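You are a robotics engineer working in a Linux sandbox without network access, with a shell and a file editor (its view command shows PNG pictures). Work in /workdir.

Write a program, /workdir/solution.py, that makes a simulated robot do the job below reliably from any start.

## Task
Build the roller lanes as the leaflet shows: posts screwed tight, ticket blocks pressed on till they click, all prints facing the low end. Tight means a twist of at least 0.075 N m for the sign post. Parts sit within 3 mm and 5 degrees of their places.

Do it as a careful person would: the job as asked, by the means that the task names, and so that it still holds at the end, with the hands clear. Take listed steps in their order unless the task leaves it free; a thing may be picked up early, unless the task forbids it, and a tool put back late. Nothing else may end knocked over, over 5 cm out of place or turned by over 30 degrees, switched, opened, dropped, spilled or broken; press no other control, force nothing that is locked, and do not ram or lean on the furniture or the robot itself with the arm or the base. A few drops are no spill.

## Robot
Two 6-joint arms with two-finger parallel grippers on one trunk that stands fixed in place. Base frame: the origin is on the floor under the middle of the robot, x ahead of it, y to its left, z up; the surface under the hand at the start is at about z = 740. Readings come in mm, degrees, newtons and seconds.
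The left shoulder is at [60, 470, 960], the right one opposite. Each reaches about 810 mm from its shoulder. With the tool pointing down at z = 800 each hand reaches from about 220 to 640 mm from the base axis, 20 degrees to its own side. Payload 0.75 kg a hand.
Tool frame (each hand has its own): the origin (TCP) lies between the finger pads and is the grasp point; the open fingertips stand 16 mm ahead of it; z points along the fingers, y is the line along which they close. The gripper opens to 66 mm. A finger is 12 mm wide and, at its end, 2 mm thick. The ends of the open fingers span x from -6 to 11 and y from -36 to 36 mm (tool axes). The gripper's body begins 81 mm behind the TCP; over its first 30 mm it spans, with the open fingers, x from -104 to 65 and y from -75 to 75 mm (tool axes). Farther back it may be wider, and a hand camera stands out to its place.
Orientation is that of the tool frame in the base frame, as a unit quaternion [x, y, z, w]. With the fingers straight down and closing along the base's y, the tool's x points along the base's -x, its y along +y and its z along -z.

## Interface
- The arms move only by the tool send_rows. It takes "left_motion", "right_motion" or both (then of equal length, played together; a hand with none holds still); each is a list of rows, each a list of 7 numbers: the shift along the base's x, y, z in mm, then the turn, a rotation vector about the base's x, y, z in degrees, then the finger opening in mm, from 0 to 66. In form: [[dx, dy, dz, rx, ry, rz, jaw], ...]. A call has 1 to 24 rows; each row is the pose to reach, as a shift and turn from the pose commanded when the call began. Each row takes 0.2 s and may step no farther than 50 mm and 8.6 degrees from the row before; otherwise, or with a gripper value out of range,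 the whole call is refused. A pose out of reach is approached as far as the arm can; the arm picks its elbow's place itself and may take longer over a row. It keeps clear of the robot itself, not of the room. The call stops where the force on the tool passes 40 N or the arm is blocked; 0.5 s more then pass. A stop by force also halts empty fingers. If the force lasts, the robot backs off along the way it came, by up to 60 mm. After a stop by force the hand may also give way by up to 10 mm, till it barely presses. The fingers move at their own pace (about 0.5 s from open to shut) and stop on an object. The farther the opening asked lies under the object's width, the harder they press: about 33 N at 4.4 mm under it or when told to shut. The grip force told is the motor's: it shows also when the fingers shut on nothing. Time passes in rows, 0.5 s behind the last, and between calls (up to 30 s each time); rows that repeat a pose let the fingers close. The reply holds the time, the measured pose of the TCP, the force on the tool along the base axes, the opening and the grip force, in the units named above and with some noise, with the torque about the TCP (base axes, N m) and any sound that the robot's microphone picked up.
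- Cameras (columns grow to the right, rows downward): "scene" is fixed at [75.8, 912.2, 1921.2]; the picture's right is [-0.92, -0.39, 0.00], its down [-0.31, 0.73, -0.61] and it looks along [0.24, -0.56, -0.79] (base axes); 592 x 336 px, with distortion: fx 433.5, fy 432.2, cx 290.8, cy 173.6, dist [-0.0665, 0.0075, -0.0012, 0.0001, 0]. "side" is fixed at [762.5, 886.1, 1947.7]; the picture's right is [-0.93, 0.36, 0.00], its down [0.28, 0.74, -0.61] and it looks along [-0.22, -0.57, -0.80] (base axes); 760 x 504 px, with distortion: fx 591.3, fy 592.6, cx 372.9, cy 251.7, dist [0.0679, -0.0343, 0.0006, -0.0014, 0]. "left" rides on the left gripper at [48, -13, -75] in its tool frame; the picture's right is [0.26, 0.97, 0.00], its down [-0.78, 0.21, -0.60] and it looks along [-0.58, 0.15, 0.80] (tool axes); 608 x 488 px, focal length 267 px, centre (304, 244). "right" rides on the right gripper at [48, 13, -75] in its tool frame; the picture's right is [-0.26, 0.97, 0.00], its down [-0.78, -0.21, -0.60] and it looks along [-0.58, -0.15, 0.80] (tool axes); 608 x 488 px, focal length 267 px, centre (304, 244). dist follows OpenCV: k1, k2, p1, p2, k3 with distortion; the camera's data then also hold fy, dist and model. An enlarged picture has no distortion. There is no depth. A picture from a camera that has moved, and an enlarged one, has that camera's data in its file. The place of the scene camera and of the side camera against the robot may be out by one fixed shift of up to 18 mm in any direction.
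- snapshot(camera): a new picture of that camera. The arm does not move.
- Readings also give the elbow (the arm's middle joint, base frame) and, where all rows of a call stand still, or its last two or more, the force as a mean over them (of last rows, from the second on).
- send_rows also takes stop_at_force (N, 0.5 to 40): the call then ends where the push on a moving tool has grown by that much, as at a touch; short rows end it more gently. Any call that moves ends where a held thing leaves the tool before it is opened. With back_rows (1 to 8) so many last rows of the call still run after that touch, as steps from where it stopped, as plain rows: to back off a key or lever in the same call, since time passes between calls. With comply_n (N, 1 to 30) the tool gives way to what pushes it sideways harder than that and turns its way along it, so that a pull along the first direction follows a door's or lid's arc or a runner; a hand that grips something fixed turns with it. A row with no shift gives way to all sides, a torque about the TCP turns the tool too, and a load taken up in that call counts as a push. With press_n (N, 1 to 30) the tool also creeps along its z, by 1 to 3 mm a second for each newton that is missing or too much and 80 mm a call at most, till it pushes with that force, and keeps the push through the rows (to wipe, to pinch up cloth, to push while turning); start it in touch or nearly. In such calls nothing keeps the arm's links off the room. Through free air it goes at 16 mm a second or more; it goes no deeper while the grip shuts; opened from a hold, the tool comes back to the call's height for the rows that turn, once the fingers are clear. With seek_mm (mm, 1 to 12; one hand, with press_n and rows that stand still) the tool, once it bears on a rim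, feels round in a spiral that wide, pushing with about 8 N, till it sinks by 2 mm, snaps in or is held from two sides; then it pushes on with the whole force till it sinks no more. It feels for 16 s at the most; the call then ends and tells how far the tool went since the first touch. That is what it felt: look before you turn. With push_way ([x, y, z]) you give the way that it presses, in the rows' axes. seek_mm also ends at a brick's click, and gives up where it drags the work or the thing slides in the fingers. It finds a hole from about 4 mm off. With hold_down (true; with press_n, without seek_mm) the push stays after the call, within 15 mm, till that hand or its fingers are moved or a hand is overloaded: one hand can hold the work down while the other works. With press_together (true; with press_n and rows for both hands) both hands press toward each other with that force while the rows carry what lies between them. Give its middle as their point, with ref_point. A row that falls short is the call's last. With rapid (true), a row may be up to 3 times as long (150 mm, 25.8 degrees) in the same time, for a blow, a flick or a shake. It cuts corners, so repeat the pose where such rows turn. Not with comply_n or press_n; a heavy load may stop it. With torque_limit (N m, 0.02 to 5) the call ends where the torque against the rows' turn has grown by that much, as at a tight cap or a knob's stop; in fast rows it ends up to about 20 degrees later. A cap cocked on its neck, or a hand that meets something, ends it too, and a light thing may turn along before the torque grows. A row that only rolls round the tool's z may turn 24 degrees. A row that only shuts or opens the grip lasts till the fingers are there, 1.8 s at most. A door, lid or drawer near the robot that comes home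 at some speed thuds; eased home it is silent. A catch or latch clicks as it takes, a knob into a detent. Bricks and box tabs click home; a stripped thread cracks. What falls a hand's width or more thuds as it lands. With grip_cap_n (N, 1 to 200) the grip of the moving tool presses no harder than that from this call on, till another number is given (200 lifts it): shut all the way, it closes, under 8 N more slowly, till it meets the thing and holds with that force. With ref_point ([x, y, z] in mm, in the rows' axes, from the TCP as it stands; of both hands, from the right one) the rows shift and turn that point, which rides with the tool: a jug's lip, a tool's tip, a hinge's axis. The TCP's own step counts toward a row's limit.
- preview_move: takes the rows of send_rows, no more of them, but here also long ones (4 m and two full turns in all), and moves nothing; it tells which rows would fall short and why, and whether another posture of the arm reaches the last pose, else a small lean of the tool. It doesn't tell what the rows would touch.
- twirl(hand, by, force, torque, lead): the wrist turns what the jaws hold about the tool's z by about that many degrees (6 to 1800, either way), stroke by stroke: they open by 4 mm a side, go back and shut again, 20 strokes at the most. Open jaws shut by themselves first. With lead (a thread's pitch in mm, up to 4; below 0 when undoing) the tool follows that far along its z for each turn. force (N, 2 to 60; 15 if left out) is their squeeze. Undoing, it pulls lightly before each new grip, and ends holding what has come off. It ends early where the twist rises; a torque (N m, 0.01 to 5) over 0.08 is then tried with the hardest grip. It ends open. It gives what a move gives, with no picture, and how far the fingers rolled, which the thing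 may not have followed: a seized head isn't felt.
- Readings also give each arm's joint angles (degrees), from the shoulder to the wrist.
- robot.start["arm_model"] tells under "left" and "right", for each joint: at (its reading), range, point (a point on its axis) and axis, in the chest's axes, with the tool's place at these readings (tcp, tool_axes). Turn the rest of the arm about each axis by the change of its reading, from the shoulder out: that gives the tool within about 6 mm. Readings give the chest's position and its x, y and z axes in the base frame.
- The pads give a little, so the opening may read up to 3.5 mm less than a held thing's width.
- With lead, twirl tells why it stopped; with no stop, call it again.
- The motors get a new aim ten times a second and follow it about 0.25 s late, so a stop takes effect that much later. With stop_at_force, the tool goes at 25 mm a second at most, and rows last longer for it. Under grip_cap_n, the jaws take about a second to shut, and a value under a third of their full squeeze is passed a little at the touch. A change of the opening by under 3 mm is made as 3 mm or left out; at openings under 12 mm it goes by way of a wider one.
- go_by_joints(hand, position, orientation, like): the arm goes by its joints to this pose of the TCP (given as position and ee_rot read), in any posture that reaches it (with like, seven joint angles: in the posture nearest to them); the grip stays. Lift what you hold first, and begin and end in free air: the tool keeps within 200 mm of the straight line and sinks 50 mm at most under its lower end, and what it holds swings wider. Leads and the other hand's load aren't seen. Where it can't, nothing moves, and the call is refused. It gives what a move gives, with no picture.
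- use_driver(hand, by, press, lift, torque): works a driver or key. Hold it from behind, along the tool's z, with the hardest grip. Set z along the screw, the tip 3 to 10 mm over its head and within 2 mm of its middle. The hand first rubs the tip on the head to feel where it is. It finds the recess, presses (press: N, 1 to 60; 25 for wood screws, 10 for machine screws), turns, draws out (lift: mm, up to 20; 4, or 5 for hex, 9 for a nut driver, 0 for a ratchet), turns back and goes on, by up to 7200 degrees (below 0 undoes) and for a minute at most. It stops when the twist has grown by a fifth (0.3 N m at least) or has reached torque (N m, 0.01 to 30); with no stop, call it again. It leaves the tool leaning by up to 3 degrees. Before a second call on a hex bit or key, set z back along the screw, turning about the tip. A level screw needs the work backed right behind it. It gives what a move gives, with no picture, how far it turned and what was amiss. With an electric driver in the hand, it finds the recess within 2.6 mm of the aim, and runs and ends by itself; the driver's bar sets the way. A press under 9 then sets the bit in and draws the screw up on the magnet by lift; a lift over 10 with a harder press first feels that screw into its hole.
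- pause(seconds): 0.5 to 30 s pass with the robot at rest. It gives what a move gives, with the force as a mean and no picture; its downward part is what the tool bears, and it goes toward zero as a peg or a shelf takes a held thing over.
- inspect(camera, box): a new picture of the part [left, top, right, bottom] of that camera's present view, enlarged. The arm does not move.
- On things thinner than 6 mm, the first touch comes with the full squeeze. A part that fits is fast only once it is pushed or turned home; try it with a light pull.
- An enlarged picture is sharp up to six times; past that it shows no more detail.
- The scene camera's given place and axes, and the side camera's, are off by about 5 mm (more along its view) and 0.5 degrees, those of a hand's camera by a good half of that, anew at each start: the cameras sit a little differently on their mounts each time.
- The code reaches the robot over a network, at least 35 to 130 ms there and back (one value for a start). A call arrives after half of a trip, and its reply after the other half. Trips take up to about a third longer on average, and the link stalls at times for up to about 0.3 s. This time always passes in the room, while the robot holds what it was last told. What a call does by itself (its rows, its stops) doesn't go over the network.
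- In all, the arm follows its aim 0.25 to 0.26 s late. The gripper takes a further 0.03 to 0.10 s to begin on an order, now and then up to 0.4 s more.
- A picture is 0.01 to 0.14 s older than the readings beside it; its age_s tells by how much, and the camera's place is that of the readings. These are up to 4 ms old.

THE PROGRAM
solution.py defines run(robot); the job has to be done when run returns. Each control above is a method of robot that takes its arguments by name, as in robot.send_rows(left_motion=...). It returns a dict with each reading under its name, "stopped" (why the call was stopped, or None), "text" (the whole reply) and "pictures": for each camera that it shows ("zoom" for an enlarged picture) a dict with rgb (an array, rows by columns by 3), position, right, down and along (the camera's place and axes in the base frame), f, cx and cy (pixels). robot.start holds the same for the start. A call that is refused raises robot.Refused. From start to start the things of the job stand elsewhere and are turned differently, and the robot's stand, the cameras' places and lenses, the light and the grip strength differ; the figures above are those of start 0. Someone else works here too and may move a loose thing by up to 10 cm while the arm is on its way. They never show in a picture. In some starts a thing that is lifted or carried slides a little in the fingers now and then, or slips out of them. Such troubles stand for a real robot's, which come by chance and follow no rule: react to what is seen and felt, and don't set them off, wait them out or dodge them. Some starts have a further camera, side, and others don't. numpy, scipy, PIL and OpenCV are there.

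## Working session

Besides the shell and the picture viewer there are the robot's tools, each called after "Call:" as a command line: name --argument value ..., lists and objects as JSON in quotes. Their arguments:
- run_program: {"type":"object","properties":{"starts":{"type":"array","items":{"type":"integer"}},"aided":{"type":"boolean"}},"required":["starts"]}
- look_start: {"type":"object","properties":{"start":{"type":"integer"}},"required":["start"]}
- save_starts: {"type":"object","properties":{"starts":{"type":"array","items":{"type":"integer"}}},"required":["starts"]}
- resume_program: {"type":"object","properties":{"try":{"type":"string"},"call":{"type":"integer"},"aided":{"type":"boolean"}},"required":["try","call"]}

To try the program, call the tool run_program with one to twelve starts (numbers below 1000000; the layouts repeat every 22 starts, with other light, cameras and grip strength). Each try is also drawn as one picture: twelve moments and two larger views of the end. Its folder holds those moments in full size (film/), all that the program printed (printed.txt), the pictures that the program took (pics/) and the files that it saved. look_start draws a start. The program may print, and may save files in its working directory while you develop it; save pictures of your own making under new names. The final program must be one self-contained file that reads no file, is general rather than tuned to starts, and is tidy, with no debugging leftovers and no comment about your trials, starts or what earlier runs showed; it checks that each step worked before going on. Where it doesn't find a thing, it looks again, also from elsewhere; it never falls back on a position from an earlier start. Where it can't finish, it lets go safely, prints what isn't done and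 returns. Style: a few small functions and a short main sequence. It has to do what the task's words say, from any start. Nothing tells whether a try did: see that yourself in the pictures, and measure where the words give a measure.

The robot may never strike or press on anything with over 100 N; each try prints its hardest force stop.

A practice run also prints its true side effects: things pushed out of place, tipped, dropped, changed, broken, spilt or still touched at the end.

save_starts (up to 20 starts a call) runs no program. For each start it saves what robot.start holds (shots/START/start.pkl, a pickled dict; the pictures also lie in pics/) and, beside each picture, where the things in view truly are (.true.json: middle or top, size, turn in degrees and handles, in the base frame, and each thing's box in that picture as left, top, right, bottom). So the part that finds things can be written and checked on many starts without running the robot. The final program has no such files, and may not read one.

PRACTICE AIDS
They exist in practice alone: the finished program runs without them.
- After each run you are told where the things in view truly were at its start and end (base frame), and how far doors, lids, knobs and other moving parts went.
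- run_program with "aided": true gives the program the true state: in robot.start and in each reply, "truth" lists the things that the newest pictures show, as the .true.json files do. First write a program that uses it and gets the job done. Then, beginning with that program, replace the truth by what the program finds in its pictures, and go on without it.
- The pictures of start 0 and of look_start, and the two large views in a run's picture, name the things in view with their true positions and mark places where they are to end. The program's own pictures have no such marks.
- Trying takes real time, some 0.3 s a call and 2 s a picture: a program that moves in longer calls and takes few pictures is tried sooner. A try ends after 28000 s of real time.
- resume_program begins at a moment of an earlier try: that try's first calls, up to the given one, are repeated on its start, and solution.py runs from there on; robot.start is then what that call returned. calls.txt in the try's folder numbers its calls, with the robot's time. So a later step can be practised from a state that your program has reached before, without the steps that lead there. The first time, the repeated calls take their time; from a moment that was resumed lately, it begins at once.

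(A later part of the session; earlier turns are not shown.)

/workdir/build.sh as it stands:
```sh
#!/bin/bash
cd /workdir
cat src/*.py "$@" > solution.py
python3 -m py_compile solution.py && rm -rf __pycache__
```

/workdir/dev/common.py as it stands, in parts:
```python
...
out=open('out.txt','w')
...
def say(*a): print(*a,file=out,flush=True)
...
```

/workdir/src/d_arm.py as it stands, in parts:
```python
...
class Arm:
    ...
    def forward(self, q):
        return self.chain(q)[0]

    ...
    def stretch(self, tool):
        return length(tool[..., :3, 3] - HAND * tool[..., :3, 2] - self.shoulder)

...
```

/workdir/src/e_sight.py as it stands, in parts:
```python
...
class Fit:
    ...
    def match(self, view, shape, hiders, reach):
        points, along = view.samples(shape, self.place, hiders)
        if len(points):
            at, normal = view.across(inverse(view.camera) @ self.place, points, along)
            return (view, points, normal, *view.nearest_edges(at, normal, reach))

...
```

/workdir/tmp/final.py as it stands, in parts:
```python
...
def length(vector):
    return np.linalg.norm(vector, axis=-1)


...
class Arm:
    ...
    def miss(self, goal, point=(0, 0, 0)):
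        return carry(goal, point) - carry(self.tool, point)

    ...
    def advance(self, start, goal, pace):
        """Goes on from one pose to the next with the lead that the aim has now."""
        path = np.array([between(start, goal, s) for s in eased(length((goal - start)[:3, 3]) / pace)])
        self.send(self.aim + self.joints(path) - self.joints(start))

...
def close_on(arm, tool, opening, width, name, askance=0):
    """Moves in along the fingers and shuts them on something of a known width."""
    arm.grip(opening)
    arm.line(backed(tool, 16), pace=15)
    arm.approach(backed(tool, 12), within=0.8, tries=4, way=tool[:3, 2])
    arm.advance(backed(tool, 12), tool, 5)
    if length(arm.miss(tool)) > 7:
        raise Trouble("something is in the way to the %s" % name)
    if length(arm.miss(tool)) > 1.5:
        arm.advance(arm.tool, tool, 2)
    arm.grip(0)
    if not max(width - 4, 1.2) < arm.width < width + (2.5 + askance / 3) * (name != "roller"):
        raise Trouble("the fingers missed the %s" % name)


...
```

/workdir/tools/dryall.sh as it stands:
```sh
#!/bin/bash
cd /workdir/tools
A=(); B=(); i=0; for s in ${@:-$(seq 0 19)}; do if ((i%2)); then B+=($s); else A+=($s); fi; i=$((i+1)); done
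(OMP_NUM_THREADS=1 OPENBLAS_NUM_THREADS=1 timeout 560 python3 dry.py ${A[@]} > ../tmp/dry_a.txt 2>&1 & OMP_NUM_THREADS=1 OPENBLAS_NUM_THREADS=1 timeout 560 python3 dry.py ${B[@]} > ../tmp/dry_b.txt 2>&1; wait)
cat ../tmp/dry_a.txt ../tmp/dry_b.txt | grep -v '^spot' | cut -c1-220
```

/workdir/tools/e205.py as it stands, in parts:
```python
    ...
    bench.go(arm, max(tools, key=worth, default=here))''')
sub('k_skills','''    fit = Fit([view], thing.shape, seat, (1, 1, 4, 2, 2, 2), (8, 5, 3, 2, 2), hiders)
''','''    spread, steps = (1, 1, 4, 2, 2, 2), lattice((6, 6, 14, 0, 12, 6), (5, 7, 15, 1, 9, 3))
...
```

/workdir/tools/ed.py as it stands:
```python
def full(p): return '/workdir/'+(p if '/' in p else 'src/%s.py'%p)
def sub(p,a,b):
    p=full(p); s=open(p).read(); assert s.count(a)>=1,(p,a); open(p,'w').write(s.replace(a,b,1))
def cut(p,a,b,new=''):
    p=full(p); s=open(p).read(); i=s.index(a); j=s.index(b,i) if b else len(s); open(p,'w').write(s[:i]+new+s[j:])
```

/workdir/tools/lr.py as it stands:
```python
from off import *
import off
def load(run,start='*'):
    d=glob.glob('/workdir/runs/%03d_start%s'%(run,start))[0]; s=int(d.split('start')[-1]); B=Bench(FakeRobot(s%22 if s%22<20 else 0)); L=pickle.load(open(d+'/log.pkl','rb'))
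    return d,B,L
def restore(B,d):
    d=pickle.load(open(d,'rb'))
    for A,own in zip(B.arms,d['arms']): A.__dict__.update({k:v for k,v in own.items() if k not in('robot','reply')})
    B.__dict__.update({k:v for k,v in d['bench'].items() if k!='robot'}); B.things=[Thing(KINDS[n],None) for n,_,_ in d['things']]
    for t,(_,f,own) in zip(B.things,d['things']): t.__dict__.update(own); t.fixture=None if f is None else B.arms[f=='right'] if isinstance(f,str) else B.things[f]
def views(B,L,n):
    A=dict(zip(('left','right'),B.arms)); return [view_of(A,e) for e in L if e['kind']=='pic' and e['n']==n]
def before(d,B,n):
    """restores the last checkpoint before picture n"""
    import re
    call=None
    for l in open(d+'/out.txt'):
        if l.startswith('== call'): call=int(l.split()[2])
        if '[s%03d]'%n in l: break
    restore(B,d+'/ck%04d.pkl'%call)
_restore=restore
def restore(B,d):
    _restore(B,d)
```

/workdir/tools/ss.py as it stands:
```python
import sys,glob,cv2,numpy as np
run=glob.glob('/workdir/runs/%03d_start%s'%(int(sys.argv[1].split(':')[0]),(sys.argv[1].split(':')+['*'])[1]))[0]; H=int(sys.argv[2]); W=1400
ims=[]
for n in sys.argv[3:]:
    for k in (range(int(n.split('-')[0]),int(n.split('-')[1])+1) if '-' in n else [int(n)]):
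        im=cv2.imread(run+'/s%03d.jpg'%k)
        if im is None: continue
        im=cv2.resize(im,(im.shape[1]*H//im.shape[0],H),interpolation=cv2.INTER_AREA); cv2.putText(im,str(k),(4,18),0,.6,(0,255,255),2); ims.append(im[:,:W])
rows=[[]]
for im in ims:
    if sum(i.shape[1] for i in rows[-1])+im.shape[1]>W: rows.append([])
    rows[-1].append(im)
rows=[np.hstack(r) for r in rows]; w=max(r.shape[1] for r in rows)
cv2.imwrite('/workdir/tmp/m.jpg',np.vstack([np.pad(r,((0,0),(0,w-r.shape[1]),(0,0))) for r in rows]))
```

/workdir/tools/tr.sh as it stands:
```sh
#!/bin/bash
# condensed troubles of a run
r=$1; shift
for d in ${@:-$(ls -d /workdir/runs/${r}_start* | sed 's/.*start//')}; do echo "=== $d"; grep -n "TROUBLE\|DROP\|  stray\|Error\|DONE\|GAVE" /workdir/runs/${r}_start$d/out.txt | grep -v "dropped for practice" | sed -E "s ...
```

```bash
cd /workdir/runs; python3 - <<'E'
import glob,re,numpy as np
np.set_printoptions(precision=1,suppress=True,linewidth=200)
V=lambda l:np.array(re.search(r'\[([^\]]*)\]',l)[1].split(),float)
P=[];N=[]
for f in glob.glob('/workdir/runs/0[34]*_start*/out.txt'):
    if int(f.split('/')[-2][:3])<36: continue
    L=[l for l in open(f) if not l.strip().startswith('<')]
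    for i,l in enumerate(L):
        if l.startswith('  at grip again'): P.append((np.linalg.norm(V(L[i-1])),np.linalg.norm(V(l))))
        elif l.startswith('  at grip'): N.append(np.linalg.norm(V(l)))
P=np.array(P); print(len(N),len(P),np.percentile(N,[50,90,99]))
for a,b in ((1.5,1.8),(1.8,2.2),(2.2,2.6),(2.6,3.2),(3.2,8)):
    m=(P[:,0]>=a)&(P[:,0]<b); print(a,b,m.sum(),P[m].mean(0),np.sort(P[m,1])[-8:])
E
```

```text
980 212 [1.  1.9 3.4]
1.5 1.8 103 [1.6 2.2] [3.8 4.  4.4 4.5 4.6 4.6 4.7 5. ]
1.8 2.2 50 [2.  2.5] [3.6 3.8 3.8 3.9 4.1 5.3 5.4 6.3]
2.2 2.6 23 [2.4 2.7] [2.9 3.3 3.3 3.6 3.6 3.9 4.  4.4]
2.6 3.2 27 [2.9 2.9] [3.4 3.5 3.5 3.5 3.6 3.8 4.2 4.6]
3.2 8 9 [4.1 3.6] [2.9 3.2 3.4 3.4 3.8 3.9 4.  5.1]
```

```bash
cd /workdir/tools; python3 - <<'E'
from ed import *
sub('k_skills','''    if length(arm.miss(tool)) > 1.5:
        arm.advance(arm.tool, tool, 2)
        say("  at grip again", arm.miss(tool))
''','')
E
./dryall.sh 5 8 12 18; python3 strip.py ../tmp/final.py; cd ..; ./build.sh dev/common.py
```

```text
5 OK 592 3772 95 4  r0.4 p0.5 p0.3 r5.3 r0.9 r0.5 r0.9 r0.7 r0.6 r1.2 r0.5 r1.2 r2.0 r2.2 y7.4 o8.9 s3.8 s1.1 h0.5 23s
12 OK 678 4057 111 4  y1.9n r1.2 o3.7n r5.4n h6.9n p4.6 p5.6 r0.7 r3.3 r5.6 r1.3 r1.0 r1.1 r0.7 r0.7 r0.5 r1.6 r1.4 y0.5 o3.6 s0.6 s1.9 h5.5 23s
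8 OK 551 3415 92 5  p0.9 p1.7 r0.3 r0.4 r1.5 r4.7 r1.2 r2.6 r1.2 r1.7 r0.7 r2.6 r1.9 y3.6 o4.0 s0.3 s0.5 h8.9 23s
18 OK 590 3624 99 5  r0.4 p0.3 p0.5 r0.4 r0.7 r5.9 r1.2 r0.6 r1.1 r0.5 r1.9 r1.4 r2.1 r2.4 y7.2 o8.9 s1.4 s7.0 h2.6 20s
2161 lines; 0 over 120; []
unused []
```

Call:
run_program --starts '[83,85,88,89,90,92,100,106]' --aided true

```text
start 83: the program ran to its end; ended at 1961 s after 1074 calls; force stops 0; side effects: none; picture: runs/042_start83/film.png
truly, at the start (base frame, mm): lane deck middle [447.0, 118.0, 756.0], turned -93.0 degrees; side rail middle [473.0, -128.0, 778.0], turned -101.0 degrees; side rail middle [464.0, -177.0, 778.0], turned -101.0 degrees; side rail middle [454.0, -226.0, 778.0], turned -101.0 degrees; roller middle [322.0, 406.0, 751.0], turned -58.0 degrees; roller middle [351.0, 511.0, 755.0], turned -10.0 degrees; roller middle [522.0, 566.0, 751.0], turned -10.0 degrees; roller middle [677.0, 252.0, 751.0], turned 92.0 degrees; roller middle [652.0, 474.0, 751.0], turned 70.0 degrees; roller middle [444.0, 328.0, 757.0], turned -90.0 degrees; roller middle [496.0, 328.0, 757.0], turned -90.0 degrees; roller middle [548.0, 328.0, 757.0], turned -90.0 degrees; front stop middle [355.0, -293.0, 774.0], turned -101.0 degrees; front stop middle [404.0, -303.0, 774.0], turned -101.0 degrees; header sign middle [757.0, -298.0, 765.0], turned -71.0 degrees; sign post middle [482.0, -292.0, 815.0], turned -101.0 degrees
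truly, at the end (base frame, mm): lane deck middle [448.0, 118.0, 756.0], turned -93.0 degrees; side rail middle [444.0, 22.0, 783.0], turned -93.0 degrees; side rail middle [448.0, 118.0, 783.0], turned -93.0 degrees; side rail middle [452.0, 214.0, 783.0], turned -93.0 degrees; roller middle [482.0, 69.0, 790.0], turned 87.0 degrees; roller middle [530.0, 66.0, 795.0], turned 87.0 degrees; roller middle [486.0, 164.0, 790.0], turned -93.0 degrees; roller middle [385.0, 73.0, 780.0], turned 87.0 degrees; roller middle [390.0, 168.0, 780.0], turned 87.0 degrees; roller middle [434.0, 69.0, 785.0], turned 87.0 degrees; roller middle [535.0, 161.0, 795.0], turned 87.0 degrees; roller middle [438.0, 166.0, 785.0], turned -93.0 degrees; front stop middle [351.0, 75.0, 797.0], turned 88.0 degrees; front stop middle [356.0, 172.0, 797.0], turned -93.0 degrees; header sign middle [572.0, 112.0, 886.0], turned -93.0 degrees; sign post middle [572.0, 64.0, 821.0], turned -18.0 degrees
DONE 0

start 85: the program ran to its end; ended at 1884 s after 1073 calls; force stops 0; side effects: none; picture: runs/042_start85/film.png
truly, at the start (base frame, mm): lane deck middle [489.0, -122.0, 756.0], turned -86.0 degrees; side rail middle [484.0, -292.0, 778.0], turned -88.0 degrees; side rail middle [486.0, -342.0, 778.0], turned -88.0 degrees; side rail middle [488.0, -392.0, 778.0], turned -88.0 degrees; roller middle [338.0, 300.0, 751.0], turned 91.0 degrees; roller middle [667.0, 213.0, 751.0], turned 176.0 degrees; roller middle [484.0, 319.0, 756.0], turned -116.0 degrees; roller middle [311.0, 268.0, 751.0], turned -98.0 degrees; roller middle [452.0, 12.0, 751.0], turned -155.0 degrees; roller middle [305.0, 113.0, 751.0], turned -57.0 degrees; roller middle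 [679.0, 141.0, 751.0], turned 153.0 degrees; roller middle [575.0, 314.0, 756.0], turned 36.0 degrees; front stop middle [406.0, -480.0, 774.0], turned -88.0 degrees; front stop middle [456.0, -478.0, 774.0], turned -88.0 degrees; header sign middle [569.0, -617.0, 765.0], turned 157.0 degrees; sign post middle [530.0, -450.0, 815.0], turned -88.0 degrees
truly, at the end (base frame, mm): lane deck middle [489.0, -122.0, 756.0], turned -86.0 degrees; side rail middle [481.0, -26.0, 783.0], turned -86.0 degrees; side rail middle [489.0, -121.0, 783.0], turned -86.0 degrees; side rail middle [495.0, -217.0, 783.0], turned -86.0 degrees; roller middle [521.0, -71.0, 790.0], turned -86.0 degrees; roller middle [473.0, -75.0, 785.0], turned 95.0 degrees; roller middle [527.0, -165.0, 790.0], turned 94.0 degrees; roller middle [569.0, -67.0, 795.0], turned 95.0 degrees; roller middle [432.0, -172.0, 780.0], turned 94.0 degrees; roller middle [576.0, -162.0, 795.0], turned 94.0 degrees; roller middle [426.0, -77.0, 780.0], turned -86.0 degrees; roller middle [480.0, -169.0, 785.0], turned -86.0 degrees; front stop middle [391.0, -79.0, 797.0], turned -86.0 degrees; front stop middle [399.0, -178.0, 797.0], turned 94.0 degrees; header sign middle [612.0, -112.0, 886.0], turned -86.0 degrees; sign post middle [611.0, -65.0, 821.0], turned 4.0 degrees
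DONE 0

start 88: the program ran to its end; ended at 2207 s after 1224 calls; force stops 0; side effects: none; picture: runs/042_start88/film.png
truly, at the start (base frame, mm): lane deck middle [496.0, 57.0, 756.0], turned 3.0 degrees; side rail middle [378.0, -150.0, 778.0], turned -82.0 degrees; side rail middle [385.0, -200.0, 778.0], turned -82.0 degrees; side rail middle [391.0, -249.0, 778.0], turned -82.0 degrees; roller middle [449.0, 362.0, 758.0], turned 100.0 degrees; roller middle [371.0, 379.0, 757.0], turned -94.0 degrees; roller middle [292.0, 271.0, 754.0], turned -159.0 degrees; roller middle [558.0, 278.0, 751.0], turned -99.0 degrees; roller middle [315.0, 132.0, 751.0], turned 27.0 degrees; roller middle [303.0, 34.0, 751.0], turned -51.0 degrees; roller middle [485.0, 506.0, 751.0], turned 159.0 degrees; roller middle [498.0, 278.0, 757.0], turned -90.0 degrees; front stop middle [318.0, -345.0, 774.0], turned -82.0 degrees; front stop middle [368.0, -338.0, 774.0], turned -82.0 degrees; header sign middle [720.0, -166.0, 765.0], turned 127.0 degrees; sign post middle [439.0, -303.0, 815.0], turned -82.0 degrees
truly, at the end (base frame, mm): lane deck middle [468.0, 58.0, 756.0], turned 2.0 degrees; side rail middle [372.0, 55.0, 783.0], turned 2.0 degrees; side rail middle [469.0, 58.0, 783.0], turned 2.0 degrees; side rail middle [564.0, 62.0, 783.0], turned 3.0 degrees; roller middle [514.0, 96.0, 790.0], turned 2.0 degrees; roller middle [513.0, 144.0, 795.0], turned -178.0 degrees; roller middle [423.0, -3.0, 780.0], turned 2.0 degrees; roller middle [421.0, 45.0, 785.0], turned 2.0 degrees; roller middle [416.0, 140.0, 795.0], turned 2.0 degrees; roller middle [420.0, 92.0, 790.0], turned -178.0 degrees; roller middle [519.0, 0.0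, 780.0], turned 2.0 degrees; roller middle [517.0, 48.0, 785.0], turned 2.0 degrees; front stop middle [425.0, -38.0, 797.0], turned 2.0 degrees; front stop middle [520.0, -35.0, 797.0], turned 2.0 degrees; header sign middle [464.0, 181.0, 886.0], turned 2.0 degrees; sign post middle [416.0, 182.0, 821.0], turned -131.0 degrees
DONE 1

start 89: the program ran to its end; ended at 1807 s after 980 calls; force stops 0; side effects: none; picture: runs/042_start89/film.png
truly, at the start (base frame, mm): lane deck middle [421.0, -153.0, 756.0], turned 91.0 degrees; side rail middle [501.0, -361.0, 778.0], turned -110.0 degrees; side rail middle [484.0, -408.0, 778.0], turned -110.0 degrees; side rail middle [467.0, -455.0, 778.0], turned -110.0 degrees; roller middle [273.0, 90.0, 751.0], turned -88.0 degrees; roller middle [587.0, 121.0, 751.0], turned -64.0 degrees; roller middle [515.0, 252.0, 757.0], turned 95.0 degrees; roller middle [378.0, -6.0, 751.0], turned -2.0 degrees; roller middle [324.0, 295.0, 754.0], turned 82.0 degrees; roller middle [388.0, 148.0, 757.0], turned -54.0 degrees; roller middle [388.0, 299.0, 754.0], turned 76.0 degrees; roller middle [498.0, 78.0, 757.0], turned -90.0 degrees; front stop middle [359.0, -506.0, 774.0], turned -110.0 degrees; front stop middle [406.0, -523.0, 774.0], turned -110.0 degrees; header sign middle [655.0, -511.0, 765.0], turned -92.0 degrees; sign post middle [485.0, -525.0, 815.0], turned -110.0 degrees
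truly, at the end (base frame, mm): lane deck middle [420.0, -153.0, 756.0], turned 92.0 degrees; side rail middle [417.0, -57.0, 783.0], turned 92.0 degrees; side rail middle [419.0, -153.0, 783.0], turned 92.0 degrees; side rail middle [422.0, -249.0, 783.0], turned 91.0 degrees; roller middle [481.0, -198.0, 780.0], turned -88.0 degrees; roller middle [383.0, -107.0, 790.0], turned -89.0 degrees; roller middle [333.0, -108.0, 795.0], turned 91.0 degrees; roller middle [477.0, -102.0, 780.0], turned 92.0 degrees; roller middle [385.0, -201.0, 790.0], turned 92.0 degrees; roller middle [432.0, -199.0, 785.0], turned -89.0 degrees; roller middle [430.0, -105.0, 785.0], turned -88.0 degrees; roller middle [336.0, -202.0, 795.0], turned -88.0 degrees; front stop middle [512.0, -101.0, 797.0], turned 91.0 degrees; front stop middle [515.0, -200.0, 797.0], turned 92.0 degrees; header sign middle [295.0, -156.0, 886.0], turned 92.0 degrees; sign post middle [293.0, -108.0, 821.0], turned 33.0 degrees
DONE 0

start 90: the program ran to its end; ended at 1220 s after 587 calls; force stops 0; side effects: none; picture: runs/042_start90/film.png
truly, at the start (base frame, mm): lane deck middle [530.0, -9.0, 756.0], turned -89.0 degrees; side rail middle [502.0, -181.0, 778.0], turned -89.0 degrees; side rail middle [503.0, -231.0, 778.0], turned -89.0 degrees; side rail middle [504.0, -281.0, 778.0], turned -89.0 degrees; roller middle [392.0, 352.0, 757.0], turned -90.0 degrees; roller middle [528.0, 460.0, 751.0], turned 5.0 degrees; roller middle [496.0, 352.0, 757.0], turned -90.0 degrees; roller middle [590.0, 293.0, 755.0], turned -177.0 degrees; roller middle [330.0, 387.0, 751.0], turned 74.0 degrees; roller middle [441.0, 179.0, 757.0], turned -97.0 degrees; roller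 middle [532.0, 189.0, 758.0], turned -55.0 degrees; roller middle [672.0, 181.0, 751.0], turned 62.0 degrees; front stop middle [421.0, -368.0, 774.0], turned -89.0 degrees; front stop middle [471.0, -367.0, 774.0], turned -89.0 degrees; header sign middle [406.0, -500.0, 765.0], turned -23.0 degrees; sign post middle [545.0, -341.0, 815.0], turned -89.0 degrees
truly, at the end (base frame, mm): lane deck middle [428.0, -39.0, 756.0], turned -92.0 degrees; side rail middle [502.0, -181.0, 778.0], turned -89.0 degrees; side rail middle [503.0, -232.0, 778.0], turned -89.0 degrees; side rail middle [600.0, -274.0, 764.0], turned -127.0 degrees; roller middle [392.0, 352.0, 757.0], turned -90.0 degrees; roller middle [528.0, 460.0, 751.0], turned 5.0 degrees; roller middle [496.0, 352.0, 757.0], turned -90.0 degrees; roller middle [590.0, 293.0, 755.0], turned -177.0 degrees; roller middle [330.0, 387.0, 751.0], turned 74.0 degrees; roller middle [441.0, 179.0, 757.0], turned -97.0 degrees; roller middle [532.0, 189.0, 758.0], turned -55.0 degrees; roller middle [672.0, 181.0, 751.0], turned 62.0 degrees; front stop middle [421.0, -368.0, 774.0], turned -89.0 degrees; front stop middle [471.0, -367.0, 774.0], turned -89.0 degrees; header sign middle [406.0, -500.0, 765.0], turned -23.0 degrees; sign post middle [555.0, 5.0, 821.0], turned 14.0 degrees
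Not done: set post, set rail, set rail, set rail, set roller, set roller, set roller, set roller, set roller, set roller, set roller, set roller, set yellow block, set orange block, set stop, set stop, set header
GAVE UP

start 92: the program ran to its end; ended at 1647 s after 919 calls; force stops 0; side effects: none; picture: runs/042_start92/film.png
truly, at the start (base frame, mm): lane deck middle [403.0, 80.0, 756.0], turned -88.0 degrees; side rail middle [430.0, -131.0, 778.0], turned -82.0 degrees; side rail middle [437.0, -181.0, 778.0], turned -82.0 degrees; side rail middle [443.0, -231.0, 778.0], turned -82.0 degrees; roller middle [273.0, 265.0, 751.0], turned 97.0 degrees; roller middle [386.0, 461.0, 757.0], turned -88.0 degrees; roller middle [298.0, 499.0, 755.0], turned 36.0 degrees; roller middle [614.0, 309.0, 751.0], turned 95.0 degrees; roller middle [337.0, 335.0, 757.0], turned -88.0 degrees; roller middle [389.0, 337.0, 757.0], turned -88.0 degrees; roller middle [505.0, 227.0, 751.0], turned -179.0 degrees; roller middle [434.0, 605.0, 751.0], turned -134.0 degrees; front stop middle [371.0, -326.0, 774.0], turned -82.0 degrees; front stop middle [420.0, -320.0, 774.0], turned -82.0 degrees; header sign middle [695.0, -75.0, 765.0], turned 17.0 degrees; sign post middle [491.0, -285.0, 815.0], turned -82.0 degrees
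truly, at the end (base frame, mm): lane deck middle [403.0, 80.0, 756.0], turned -88.0 degrees; side rail middle [400.0, 176.0, 783.0], turned -88.0 degrees; side rail middle [403.0, 80.0, 783.0], turned -88.0 degrees; side rail middle [407.0, -16.0, 783.0], turned -88.0 degrees; roller middle [389.0, 127.0, 785.0], turned -88.0 degrees; roller middle [486.0, 130.0, 795.0], turned -88.0 degrees; roller middle [341.0, 125.0, 780.0], turned -88.0 degrees; roller middle [441.0, 32.0, 790.0], turned 92.0 degrees; roller middle [489.0, 34.0, 795.0], turned 92.0 degrees; roller middle [437.0, 129.0, 790.0], turned 92.0 degrees; roller middle [345.0, 30.0, 780.0], turned -88.0 degrees; roller middle [393.0, 31.0, 785.0], turned -88.0 degrees; front stop middle [308.0, 126.0, 797.0], turned 92.0 degrees; front stop middle [311.0, 29.0, 797.0], turned -88.0 degrees; header sign middle [527.0, 83.0, 886.0], turned -88.0 degrees; sign post middle [528.0, 132.0, 821.0], turned 20.0 degrees
DONE 0

start 100: the program ran to its end; ended at 2162 s after 1218 calls; force stops 0; side effects: none; picture: runs/042_start100/film.png
truly, at the start (base frame, mm): lane deck middle [579.0, 37.0, 756.0], turned -81.0 degrees; side rail middle [539.0, -160.0, 778.0], turned -93.0 degrees; side rail middle [536.0, -210.0, 778.0], turned -93.0 degrees; side rail middle [534.0, -260.0, 778.0], turned -93.0 degrees; roller middle [519.0, 287.0, 757.0], turned -99.0 degrees; roller middle [501.0, 470.0, 756.0], turned -103.0 degrees; roller middle [546.0, 402.0, 757.0], turned -90.0 degrees; roller middle [648.0, 512.0, 751.0], turned -36.0 degrees; roller middle [372.0, 363.0, 751.0], turned 134.0 degrees; roller middle [445.0, 222.0, 757.0], turned 21.0 degrees; roller middle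 [733.0, 235.0, 751.0], turned -93.0 degrees; roller middle [598.0, 278.0, 757.0], turned -90.0 degrees; front stop middle [444.0, -341.0, 774.0], turned -93.0 degrees; front stop middle [494.0, -343.0, 774.0], turned -93.0 degrees; header sign middle [759.0, -295.0, 765.0], turned 88.0 degrees; sign post middle [570.0, -322.0, 815.0], turned -93.0 degrees
truly, at the end (base frame, mm): lane deck middle [476.0, 68.0, 756.0], turned -83.0 degrees; side rail middle [463.0, 163.0, 783.0], turned -83.0 degrees; side rail middle [475.0, 69.0, 783.0], turned -83.0 degrees; side rail middle [487.0, -26.0, 783.0], turned -83.0 degrees; roller middle [422.0, 14.0, 780.0], turned -83.0 degrees; roller middle [410.0, 108.0, 780.0], turned -83.0 degrees; roller middle [565.0, 31.0, 795.0], turned -83.0 degrees; roller middle [505.0, 120.0, 790.0], turned -83.0 degrees; roller middle [518.0, 25.0, 790.0], turned -83.0 degrees; roller middle [458.0, 114.0, 785.0], turned -83.0 degrees; roller middle [553.0, 125.0, 795.0], turned 97.0 degrees; roller middle [470.0, 19.0, 785.0], turned -83.0 degrees; front stop middle [376.0, 105.0, 797.0], turned 97.0 degrees; front stop middle [388.0, 11.0, 797.0], turned 97.0 degrees; header sign middle [598.0, 83.0, 886.0], turned -83.0 degrees; sign post middle [595.0, 131.0, 821.0], turned 38.0 degrees
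DONE 2

start 106: the program ran to its end; ended at 2106 s after 1199 calls; force stops 0; side effects: none; picture: runs/042_start106/film.png
truly, at the start (base frame, mm): lane deck middle [515.0, 10.0, 756.0], turned 102.0 degrees; side rail middle [474.0, -183.0, 778.0], turned -89.0 degrees; side rail middle [476.0, -233.0, 778.0], turned -89.0 degrees; side rail middle [477.0, -283.0, 778.0], turned -89.0 degrees; roller middle [392.0, 352.0, 757.0], turned -90.0 degrees; roller middle [386.0, 462.0, 751.0], turned 165.0 degrees; roller middle [526.0, 353.0, 757.0], turned 91.0 degrees; roller middle [469.0, 210.0, 757.0], turned 99.0 degrees; roller middle [318.0, 35.0, 751.0], turned -87.0 degrees; roller middle [317.0, 207.0, 751.0], turned -47.0 degrees; roller middle [311.0, 330.0, 751.0], turned -112.0 degrees; roller middle [619.0, 226.0, 751.0], turned 63.0 degrees; front stop middle [394.0, -370.0, 774.0], turned -89.0 degrees; front stop middle [444.0, -368.0, 774.0], turned -89.0 degrees; header sign middle [723.0, -318.0, 765.0], turned 33.0 degrees; sign post middle [518.0, -342.0, 815.0], turned -89.0 degrees
truly, at the end (base frame, mm): lane deck middle [409.0, 4.0, 756.0], turned 93.0 degrees; side rail middle [404.0, 99.0, 784.0], turned 93.0 degrees; side rail middle [412.0, -92.0, 784.0], turned 92.0 degrees; side rail middle [408.0, 3.0, 783.0], turned 93.0 degrees; roller middle [323.0, 49.0, 795.0], turned 92.0 degrees; roller middle [471.0, -43.0, 780.0], turned -87.0 degrees; roller middle [418.0, 51.0, 785.0], turned 92.0 degrees; roller middle [370.0, 51.0, 790.0], turned 92.0 degrees; roller middle [375.0, -47.0, 790.0], turned 93.0 degrees; roller middle [467.0, 54.0, 780.0], turned 92.0 degrees; roller middle [422.0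, -45.0, 785.0], turned 93.0 degrees; roller middle [326.0, -49.0, 795.0], turned 93.0 degrees; front stop middle [394.0, -370.0, 774.0], turned -89.0 degrees; front stop middle [444.0, -368.0, 774.0], turned -89.0 degrees; header sign middle [723.0, -318.0, 765.0], turned 33.0 degrees; sign post middle [285.0, -50.0, 821.0], turned -148.0 degrees
Not done: set orange block, set stop, set stop, set header
GAVE UP
```

```bash
cd /workdir/tools; ./tr.sh 042 88 90 100 106 | cut -c1-200
```

```text
=== 88
589:TROUBLE the stop doesn't sit well [build install insert check_seat ]
605:  stray stop 0.96 [424.28 -34.11 797.68] [-07 -0.16  0.96  0.21  0.58]
646:DONE troubles 1
=== 90
71:TROUBLE the post doesn't sit well [build install insert check_seat ]
91:  stray post 0.43 [753.46 -70.97 746.54] [-0.13 -09 -09  0.43 -08 -0.1 ]
154:TROUBLE no post is to be found [build install ]
174:  stray post 0.84 [ 540.34 -283.57  801.16] [-08  04 -09  0.39  0.72  0.84]
188:TROUBLE the right arm was stopped: stopped in row 20 (right hand): the held thing left the tool [build install insert go travel swing follow send heed ]
208:  stray post 0.66 [7656 -72.65 742.88] [-0.1   05  05  0.66  0.6   0.58]
214:TROUBLE the post is out of reach [build install ]
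234:  stray post 0.72 [ 649.32 -230.19  7675] [-0.11 -04 -0.13  0.42  0.72  0.43]
243:TROUBLE the post is not where it was [build install pick sight_part ]
247:GAVE UP
=== 100
33:TROUBLE the yellow block can't be set down in this grip [build make_room move_aside ready ]
173:TROUBLE the fingers are not true on the post [build screw ]
701:DONE troubles 2
=== 106
488:TROUBLE the yellow block doesn't go in [build install ]
515:TROUBLE the yellow block is not where it was [build install pick sight_part ]
599:TROUBLE the orange block doesn't sit well [build install insert check_seat ]
614:TROUBLE the orange block is not where it was [build make_room move_aside pick sight_part ]
629:TROUBLE the orange block is not where it was [build make_room move_aside pick sight_part ]
650:TROUBLE the left arm was stopped: stopped in row 4 (left hand): the arm was blocked [build make_room move_aside pick sight_held side_view go travel swing follow send heed ]
679:GAVE UP
```

```bash
cd /workdir/runs; sed -n '42,75p' 042_start90/out.txt | tr -s ' ' | cut -c1-150 | awk '/^ \[s/{printf "%s",$0;next}{printf "\n%s",$0}'; echo; sed -n '174,192p' 042_start90/out.txt | tr -s ' ' | cut -c1-170 | awk '/^ \[s/{printf "%s",$0;next}{printf "\n%s",$0}'
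```

```text
 pull [-7.7 0.05 0.11] [-3.08 0.02 0. ] F [14.2 16.6 -7.1] M [-0.14, 0.12, -0.03] w 7.6 32.8 
 pull [-7.44 1.29 -0.1 ] [-6.06 0.54 0. ] F [16.4 15.6 -5.9] M [-0.15, -0.03, -0.01] w 7.6 32.9 
 pull [-4.24 -0.29 0.14] [-7.75 0.42 0. ] F [16.4 13.3 -4.5] M [-0.14, -0.1, -0.05] w 7.6 33.1 
 pull [-2.55 -1.1 0.48] [-8.77 -0.02 0. ] F [16.8 14.7 -6.1] M [-0.13, -0.07, -0.01] w 7.6 32.7 
 fixture deck 1 0.91 223 [-0.54 -0.21 0.8 -0.16 0.1 0.27] [s006]
 pulled [ 48. -127. 0.] [-36. -8. 0.] [422.22 -40.96 761. -0. -0. -92.43] 10.54793408018228
 CENSUS 16 []
== call 144 clock 240.9 real 292 deck
plan post [ 538.23 -398.6 815.5 ] 2.0 right [0 0] [ 4.99 -1.34 73.95 -19.6 -148.89 -5.25]
 fixture holder 1 0.87 520 [-1.09 0.56 0.52 0.12 -0.34 0.04] [s007]
 at grip [ 0.07 -0.48 0.55]
 shut F [ 2.3 -0.9 3.2] M [0.0, 0.2, 0.14] w 13.3 33.0 
 lifted F [-0.8 0.8 -5.8] M [-0.01, -0.22, -0.09] w 13.3 32.9 
insert right 1.3
 held post 0.89 83 [ 0.78 -0.35 -0.36 0.1 -0.18 0.05] [s008]
 fixture deck 2 0.88 239 [-0.56 -0.41 0.99 -0.07 -0.55 -0. ] [s009]
 over [3.8 1.61 4.71] [ 0.62 -0.63 0.1 ]
 stage 8.7 [3.59 0.83 7.78] [9.4 9.6 4.8]
 stage 2.8 [3.05 0.18 1.9 ] [1.1 2.2 2.8]
 stage -3.0 [ 1.42 -1.57 -3.69] [4.4 5.3 6.2]
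 lowered [ 1.19 -2.21 -0.44] F [11.3 9.5 17.9] M [-0.1, 0.28, 0.01] w 13.8 33.2 
 fixture deck 2 0.80 346 [ 0.55 -0.19 1. 0.03 -0.31 0.06] [s010]
 seat post 0.13 8 [ 0.06 0.12 0.07 -0.18 -0.47 -0.01] [s011]
TROUBLE the post doesn't sit well [('build', 2178), ('install', 1890), ('insert', 1723), ('check_seat', 1739)] [s012] [s013]
 CENSUS 16 []
 locate deck [1.03]

 stray post 0.84 [ 540.34 -283.57 801.16] [-0.08 0.04 -0.09 0.39 0.72 0.84] [s028]
 CENSUS 16 []
== call 434 clock 867.4 real 865 stock
 CENSUS 16 []
== call 436 clock 868.5 real 865 deck
plan post [ 540.34 -283.57 801.16] 4.0 right [0 0] [ -0. -4.78 74.4 -83.74 83.74 58.63]
 part post 0.78 74 [-1.38 -0.34 7.32 -0. -0.36 -0.18] [s029]
 at grip [ 0.14 -0.53 1.42]
 shut F [7.5 2.2 2.1] M [-0.13, 0.21, -0.09] w 15.4 33.1 
 lifted F [ 4.9 1.6 -6.6] M [0.1, -0.33, 0.03] w 15.4 32.8 
insert right 3.5
 <447> stopped in row 20 (right hand): the held thing left the tool; the commanded pose is now the measured one
TROUBLE the right arm was stopped: stopped in row 20 (right hand): the held thing left the tool; the commanded pose is now the measured one [('build', 2178), ('install',  [s030] [s031]
 CENSUS 16 ['side rail 600,-274,764 (deck 224,186,3) yaw -127 tilt 90 off 105']
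 locate deck [0.98]
```

```bash
cd /workdir/tools; python3 ss.py 42:90 330 8 9 11 13 29; cat > t101.py <<'E'
from lr import *
d,B,L=load(42,90); before(d,B,9); A=B.arms[1]
i=[k for k,e in enumerate(L) if e['kind']=='show' and e['n']==9][0]; j=[k for k,e in enumerate(L) if e['kind']=='show' and e['n']==10][0]
for e in L[i-2:j]:
    if e['kind']=='take' and e['side']=='right':
        T=A.forward(e['read']+A.offsets); print(e['call'],T[:3,3],e['read'],e['aim']-e['read'],e['r']['right_force'],'%.0f'%A.stretch(T))
E
python3 t101.py
```

```text
162 [547.11  -2.93 880.75] [ 43.7   55.21  40.92   4.62  52.82 159.61] [ 0.06 -0.15 -0.84  0.25  0.    0.12] [-13.9, -14.1, -1.6] 585
163 [549.59   1.47 865.66] [ 43.87  57.51  39.39   4.6   51.89 159.71] [ 0.16 -0.71  0.17 -0.28 -0.32  0.29] [-2.8, -4.5, 2.2] 587
164 [549.47  -2.49 847.48] [ 43.66  58.01  41.73   4.7   49.63 159.32] [ 0.36 -0.61 -0.32  0.1   0.42 -0.03] [-4.7, -6.6, 6.3] 584
165 [546.    -0.42 847.53] [ 43.89  57.98  41.68   5.09  50.09 159.5 ] [ 0.26 -0.6  -0.58 -0.32  0.38 -0.09] [8.6, 8.4, 8.9] 584
166 [547.67  -1.01 847.45] [ 43.92  58.1   41.47   4.4   49.98 159.61] [ 0.22 -0.72 -0.54  0.19  0.56 -0.21] [4.6, 2.5, 6.0] 584
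167 [547.94  -0.8  847.46] [ 43.83  58.04  41.68   4.81  49.66 159.32] [ 0.28 -0.69 -0.81 -0.15  0.96  0.05] [1.0, 0.8, 5.3] 584
168 [546.25  -3.52 845.37] [ 43.8   58.01  41.81   4.51  50.51 159.43] [ 0.32 -0.67 -1.03  0.12  0.25 -0.02] [-5.6, -4.9, 1.4] 584
169 [546.61   0.24 847.51] [ 43.94  58.48  40.65   4.81  50.77 159.5 ] [ 0.19 -1.14  0.03 -0.16 -0.06 -0.09] [7.1, 4.2, 5.1] 585
170 [546.19  -1.75 845.88] [ 43.9   58.38  41.     4.54  50.91 159.53] [ 0.22 -1.12 -0.23  0.09 -0.28 -0.11] [-0.3, 0.0, 0.7] 585
171 [544.86  -1.72 845.26] [ 44.01  58.12  41.61   4.41  50.61 159.9 ] [ 0.09 -0.92 -0.8   0.24 -0.06 -0.49] [-2.6, -4.7, 2.6] 584
172 [544.73  -1.23 836.33] [ 44.04  58.46  42.78   4.71  48.79 159.33] [ 0.07 -0.9  -1.55  0.03  0.98 -0.08] [9.4, 9.6, 4.8] 582
173 [545.1   -0.83 836.36] [ 44.03  58.44  42.89   4.8   48.48 159.29] [ 0.08 -0.5  -1.27  0.05  0.53 -0.21] [1.1, 2.2, 2.8] 582
174 [546.26   0.44 836.09] [ 44.05  58.54  42.92   4.87  47.81 159.29] [ 0.06 -0.2  -0.96  0.08  0.47 -0.37] [4.4, 5.3, 6.2] 582
175 [546.61   0.46 835.8 ] [ 43.96  58.38  43.41   5.29  47.21 159.4 ] [ 0.09  1.41  0.09 -0.5   1.05 -0.07] [11.3, 9.5, 17.9] 582
176 [546.46  -0.01 835.98] [ 43.95  58.03  44.14   5.31  46.63 159.42] [ 0.01 -1.33 -1.02 -0.03  0.58 -0.02] [13.2, 11.6, 3.9] 580
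177 [543.45  -2.54 831.2 ] [ 43.94  57.9   45.03   5.38  46.81 159.4 ] [ 0.02 -1.2  -1.91 -0.09  0.41  0.  ] [-9.8, -8.6, -1.8] 579
178 [536.64 -13.5  838.74] [ 43.57  54.62  49.59   5.59  46.89 158.8 ] [-0.08 -3.61  0.3   0.19 -0.81 -0.08] [13.9, 13.5, -2.2] 572
179 [536.23 -14.52 887.57] [ 43.58  51.04  47.1    4.61  52.38 160.32] [-0.19 -2.05 -2.43 -0.1   1.66  0.21] [-0.5, -2.3, -4.8] 576
181 [456.02 -93.05 946.42] [ 42.79  22.88  85.33   6.79  42.63 156.79] [-0.28 -2.32  0.79  0.18 -0.91 -0.38] [8.4, 9.1, -0.1] 482
183 [537.11 -14.46 891.21] [ 43.45  51.02  46.51   4.92  52.92 159.82] [ 0.32 -0.52 -0.15 -0.46 -0.31  0.7 ] [-12.3, -12.7, -2.2] 577
```

View /workdir/tmp/m.jpg

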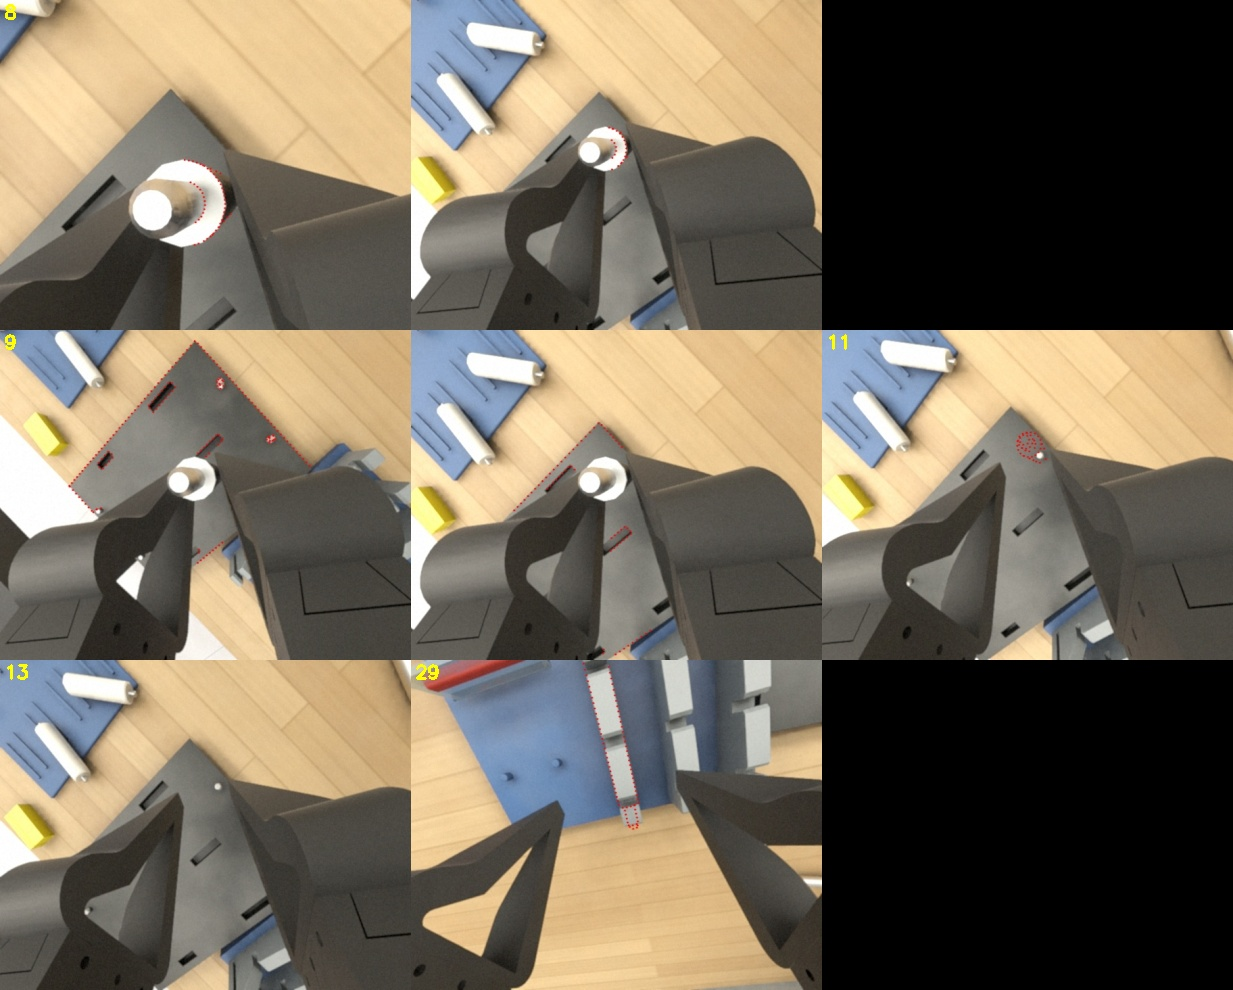

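```bash
cd /workdir/tools; cat > t102.py <<'E'
import glob,re,numpy as np,pickle
np.set_printoptions(precision=1,suppress=True,linewidth=200)
V=lambda l:np.array(re.search(r'\[([^\]]*)\]',l)[1].split(),float)
R=[]
for f in sorted(glob.glob('/workdir/runs/0[34]*_start*/out.txt')):
    if int(f.split('/')[-2][:3])<36: continue
    L=[l for l in open(f) if not l.strip().startswith('<')]
    for i,l in enumerate(L):
        if not l.startswith('insert'): continue
        j=i+1
        while j<len(L) and not L[j].startswith(('insert','==','TROUBLE','hand over')): j+=1
        S=L[i:j+1]; g=lambda p:[x for x in S if x.startswith(p)]
        if not g('  lowered'): continue
        kind=re.match(r'  held (\D*) ',g('  held')[0])[1]; k=S.index(g('  over')[0])
        R.append(dict(run=f.split('/')[-2],kind=kind,side=l.split()[1],cost=float(l.split()[2]),over=V(g('  over')[0]),low=V(g('  lowered')[0]),stages=[(float(x.split()[1]),V(x)) for x in g('    stage')],ok=bool(g('  seat')),bad=bool(g('TROUBLE')),n=int(S[k-1].strip()[2:5]) if S[k-1].strip().startswith('[s') else 0))
pickle.dump(R,open('../tmp/ins.pkl','wb'))
lat=np.array([np.hypot(*r['over'][:2]) for r in R]); z=np.array([r['over'][2] for r in R]); ok=np.array([r['ok'] and not r['bad'] for r in R])
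for a,b in ((0,.5),(.5,.9),(.9,1.5),(1.5,2),(2,3),(3,20)): m=(lat>=a)&(lat<b); print(a,b,m.sum(),'%.2f'%ok[m].mean())
print(np.percentile(z,[1,5,25,50,75,95,99]))
for kind in ('post','rail','roller','stop','header','yellow block','orange block'):
    h=np.array([-r['low'][2] for r in R if r['kind']==kind and r['ok']]); print(kind,len(h),np.sort(h)[:6],np.median(h).round(1),np.sort(h)[-4:],'fail',np.sort([-r['low'][2] for r in R if r['kind']==kind and not r['ok']])[:5])
print('post unpressed',np.sort([r['stages'][-1][0]-r['stages'][-1][1][2] for r in R if r['kind']=='post' and r['ok']])[:10])
for r in R:
    if np.hypot(*r['over'][:2])>2 or r['over'][2]>3: print(r['run'],r['n'],r['kind'],r['side'],r['cost'],r['over'],r['ok'],r['bad'])
E
python3 t102.py
```

```text
0 0.5 608 0.78
0.5 0.9 291 0.77
0.9 1.5 70 0.69
1.5 2 25 0.60
2 3 15 0.60
3 20 6 0.17
[-2.5 -1.4 -0.7  0.   0.6  1.4  3.1]
post 95 [-14.9   0.4   0.6   1.6   1.8   2. ] 3.5 [4.6 4.6 4.9 4.9] fail [9.5 9.7 9.8 9.8 9.9]
rail 133 [-1.8 -1.3 -1.1 -1.1 -1.1 -0.9] 0.2 [1.8 2.  2.4 2.5] fail [3.1 4.  4.4 4.9 5.5]
roller 351 [-1.2 -1.1 -0.9 -0.5 -0.5 -0.5] 0.9 [4.9 4.9 6.  6.1] fail [-2.1 -1.8 -1.7 -1.6 -1.5]
stop 76 [-4.2 -2.6 -0.6 -0.3 -0.2  0.1] 1.6 [4.4 5.2 5.3 6.3] fail [9.3 9.5 9.5 9.6 9.8]
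header 37 [-0.8 -0.8 -0.3 -0.2 -0.1 -0.1] 1.7 [4.  4.3 4.7 7.6] fail [-2.3 -1.5 -1.3 -1.3 -1. ]
yellow block 44 [-3.8 -3.8 -2.7 -1.9 -1.8 -1.8] -0.4 [2.4 2.5 2.7 4.6] fail [-1.4 -1.4 -1.3 -1.1 -0.8]
orange block 40 [-1.9 -1.9 -1.8 -1.7 -1.2 -1.1] -0.3 [0.6 1.8 2.4 3.5] fail [-1.3 -0.4 -0.3  0.1  0.1]
post unpressed [-2.2  0.7  0.9  2.   2.2  2.2  2.2  2.5  2.6  2.7]
036_start45 52 roller left 1.2 [-0.9 -2.   0.1] True False
036_start46 12 post right 1.3 [-0.3 -2.2 -4.1] False False
036_start46 23 post right 0.5 [1.3 0.7 3. ] False False
036_start54 57 roller left 0.9 [2.5 0.3 2.6] True False
036_start54 86 roller left 0.6 [-0.6  2.  -2. ] True False
036_start56 101 yellow block left 0.3 [ 5.7  4.1 -1.6] False False
037_start60 20 post right 3.1 [-1.1  2.4  3.2] False False
037_start60 164 stop right 0.4 [-1.7  2.9  0.9] False False
037_start60 207 header right 2.8 [-2.5  1.2 -2.1] False False
037_start60 216 header right 2.8 [-3.   2.1 -1.9] False True
037_start71 82 roller left 0.3 [ 0.2 -1.1  3. ] True False
039_start115 113 stop right 3.2 [2.5 0.8 3.2] True False
039_start66 140 orange block right 0.5 [2.2 1.9 2.3] False False
039_start69 80 roller left 1.5 [-1.   0.4  3.2] True False
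039_start73 14 post right 1.0 [ 3.3 -1.8  0.4] False False
040_start69 33 rail right 1.5 [-0.8  2.5  2.1] True False
040_start69 69 roller left 1.8 [ 0.6 -1.5  5.2] True False
041_start72 6 post right 1.0 [-2.5 -0.9 -1.6] True False
041_start79 19 rail right 2.4 [-0.2 -0.2  3.8] True False
041_start81 15 post right 0.6 [-1.2  3.   3.8] True False
041_start81 76 roller left 0.7 [ 0.4  2.6 -2.1] True False
041_start81 93 yellow block right 0.2 [-2.   0.2 -1.1] True False
041_start82 28 post right 1.1 [ 2.2 -0.5  0.8] False False
041_start82 126 stop right 0.2 [1.  1.2 3.9] False False
042_start83 5 header right 0.3 [-1.5 -1.4 -1.3] False False
042_start83 88 yellow block right 2.7 [-0.3  0.1  3. ] True False
042_start83 101 stop right 2.1 [0.2 0.8 6.3] True False
042_start88 81 roller left 0.5 [ 1.1 -1.7  2. ] True False
042_start89 106 stop right 0.4 [1.6 0.3 3.5] False False
042_start90 9 post right 1.3 [3.8 1.6 4.7] True True
042_start90 17 post right 1.3 [ 0.1 -0.9  3.1] False False
```

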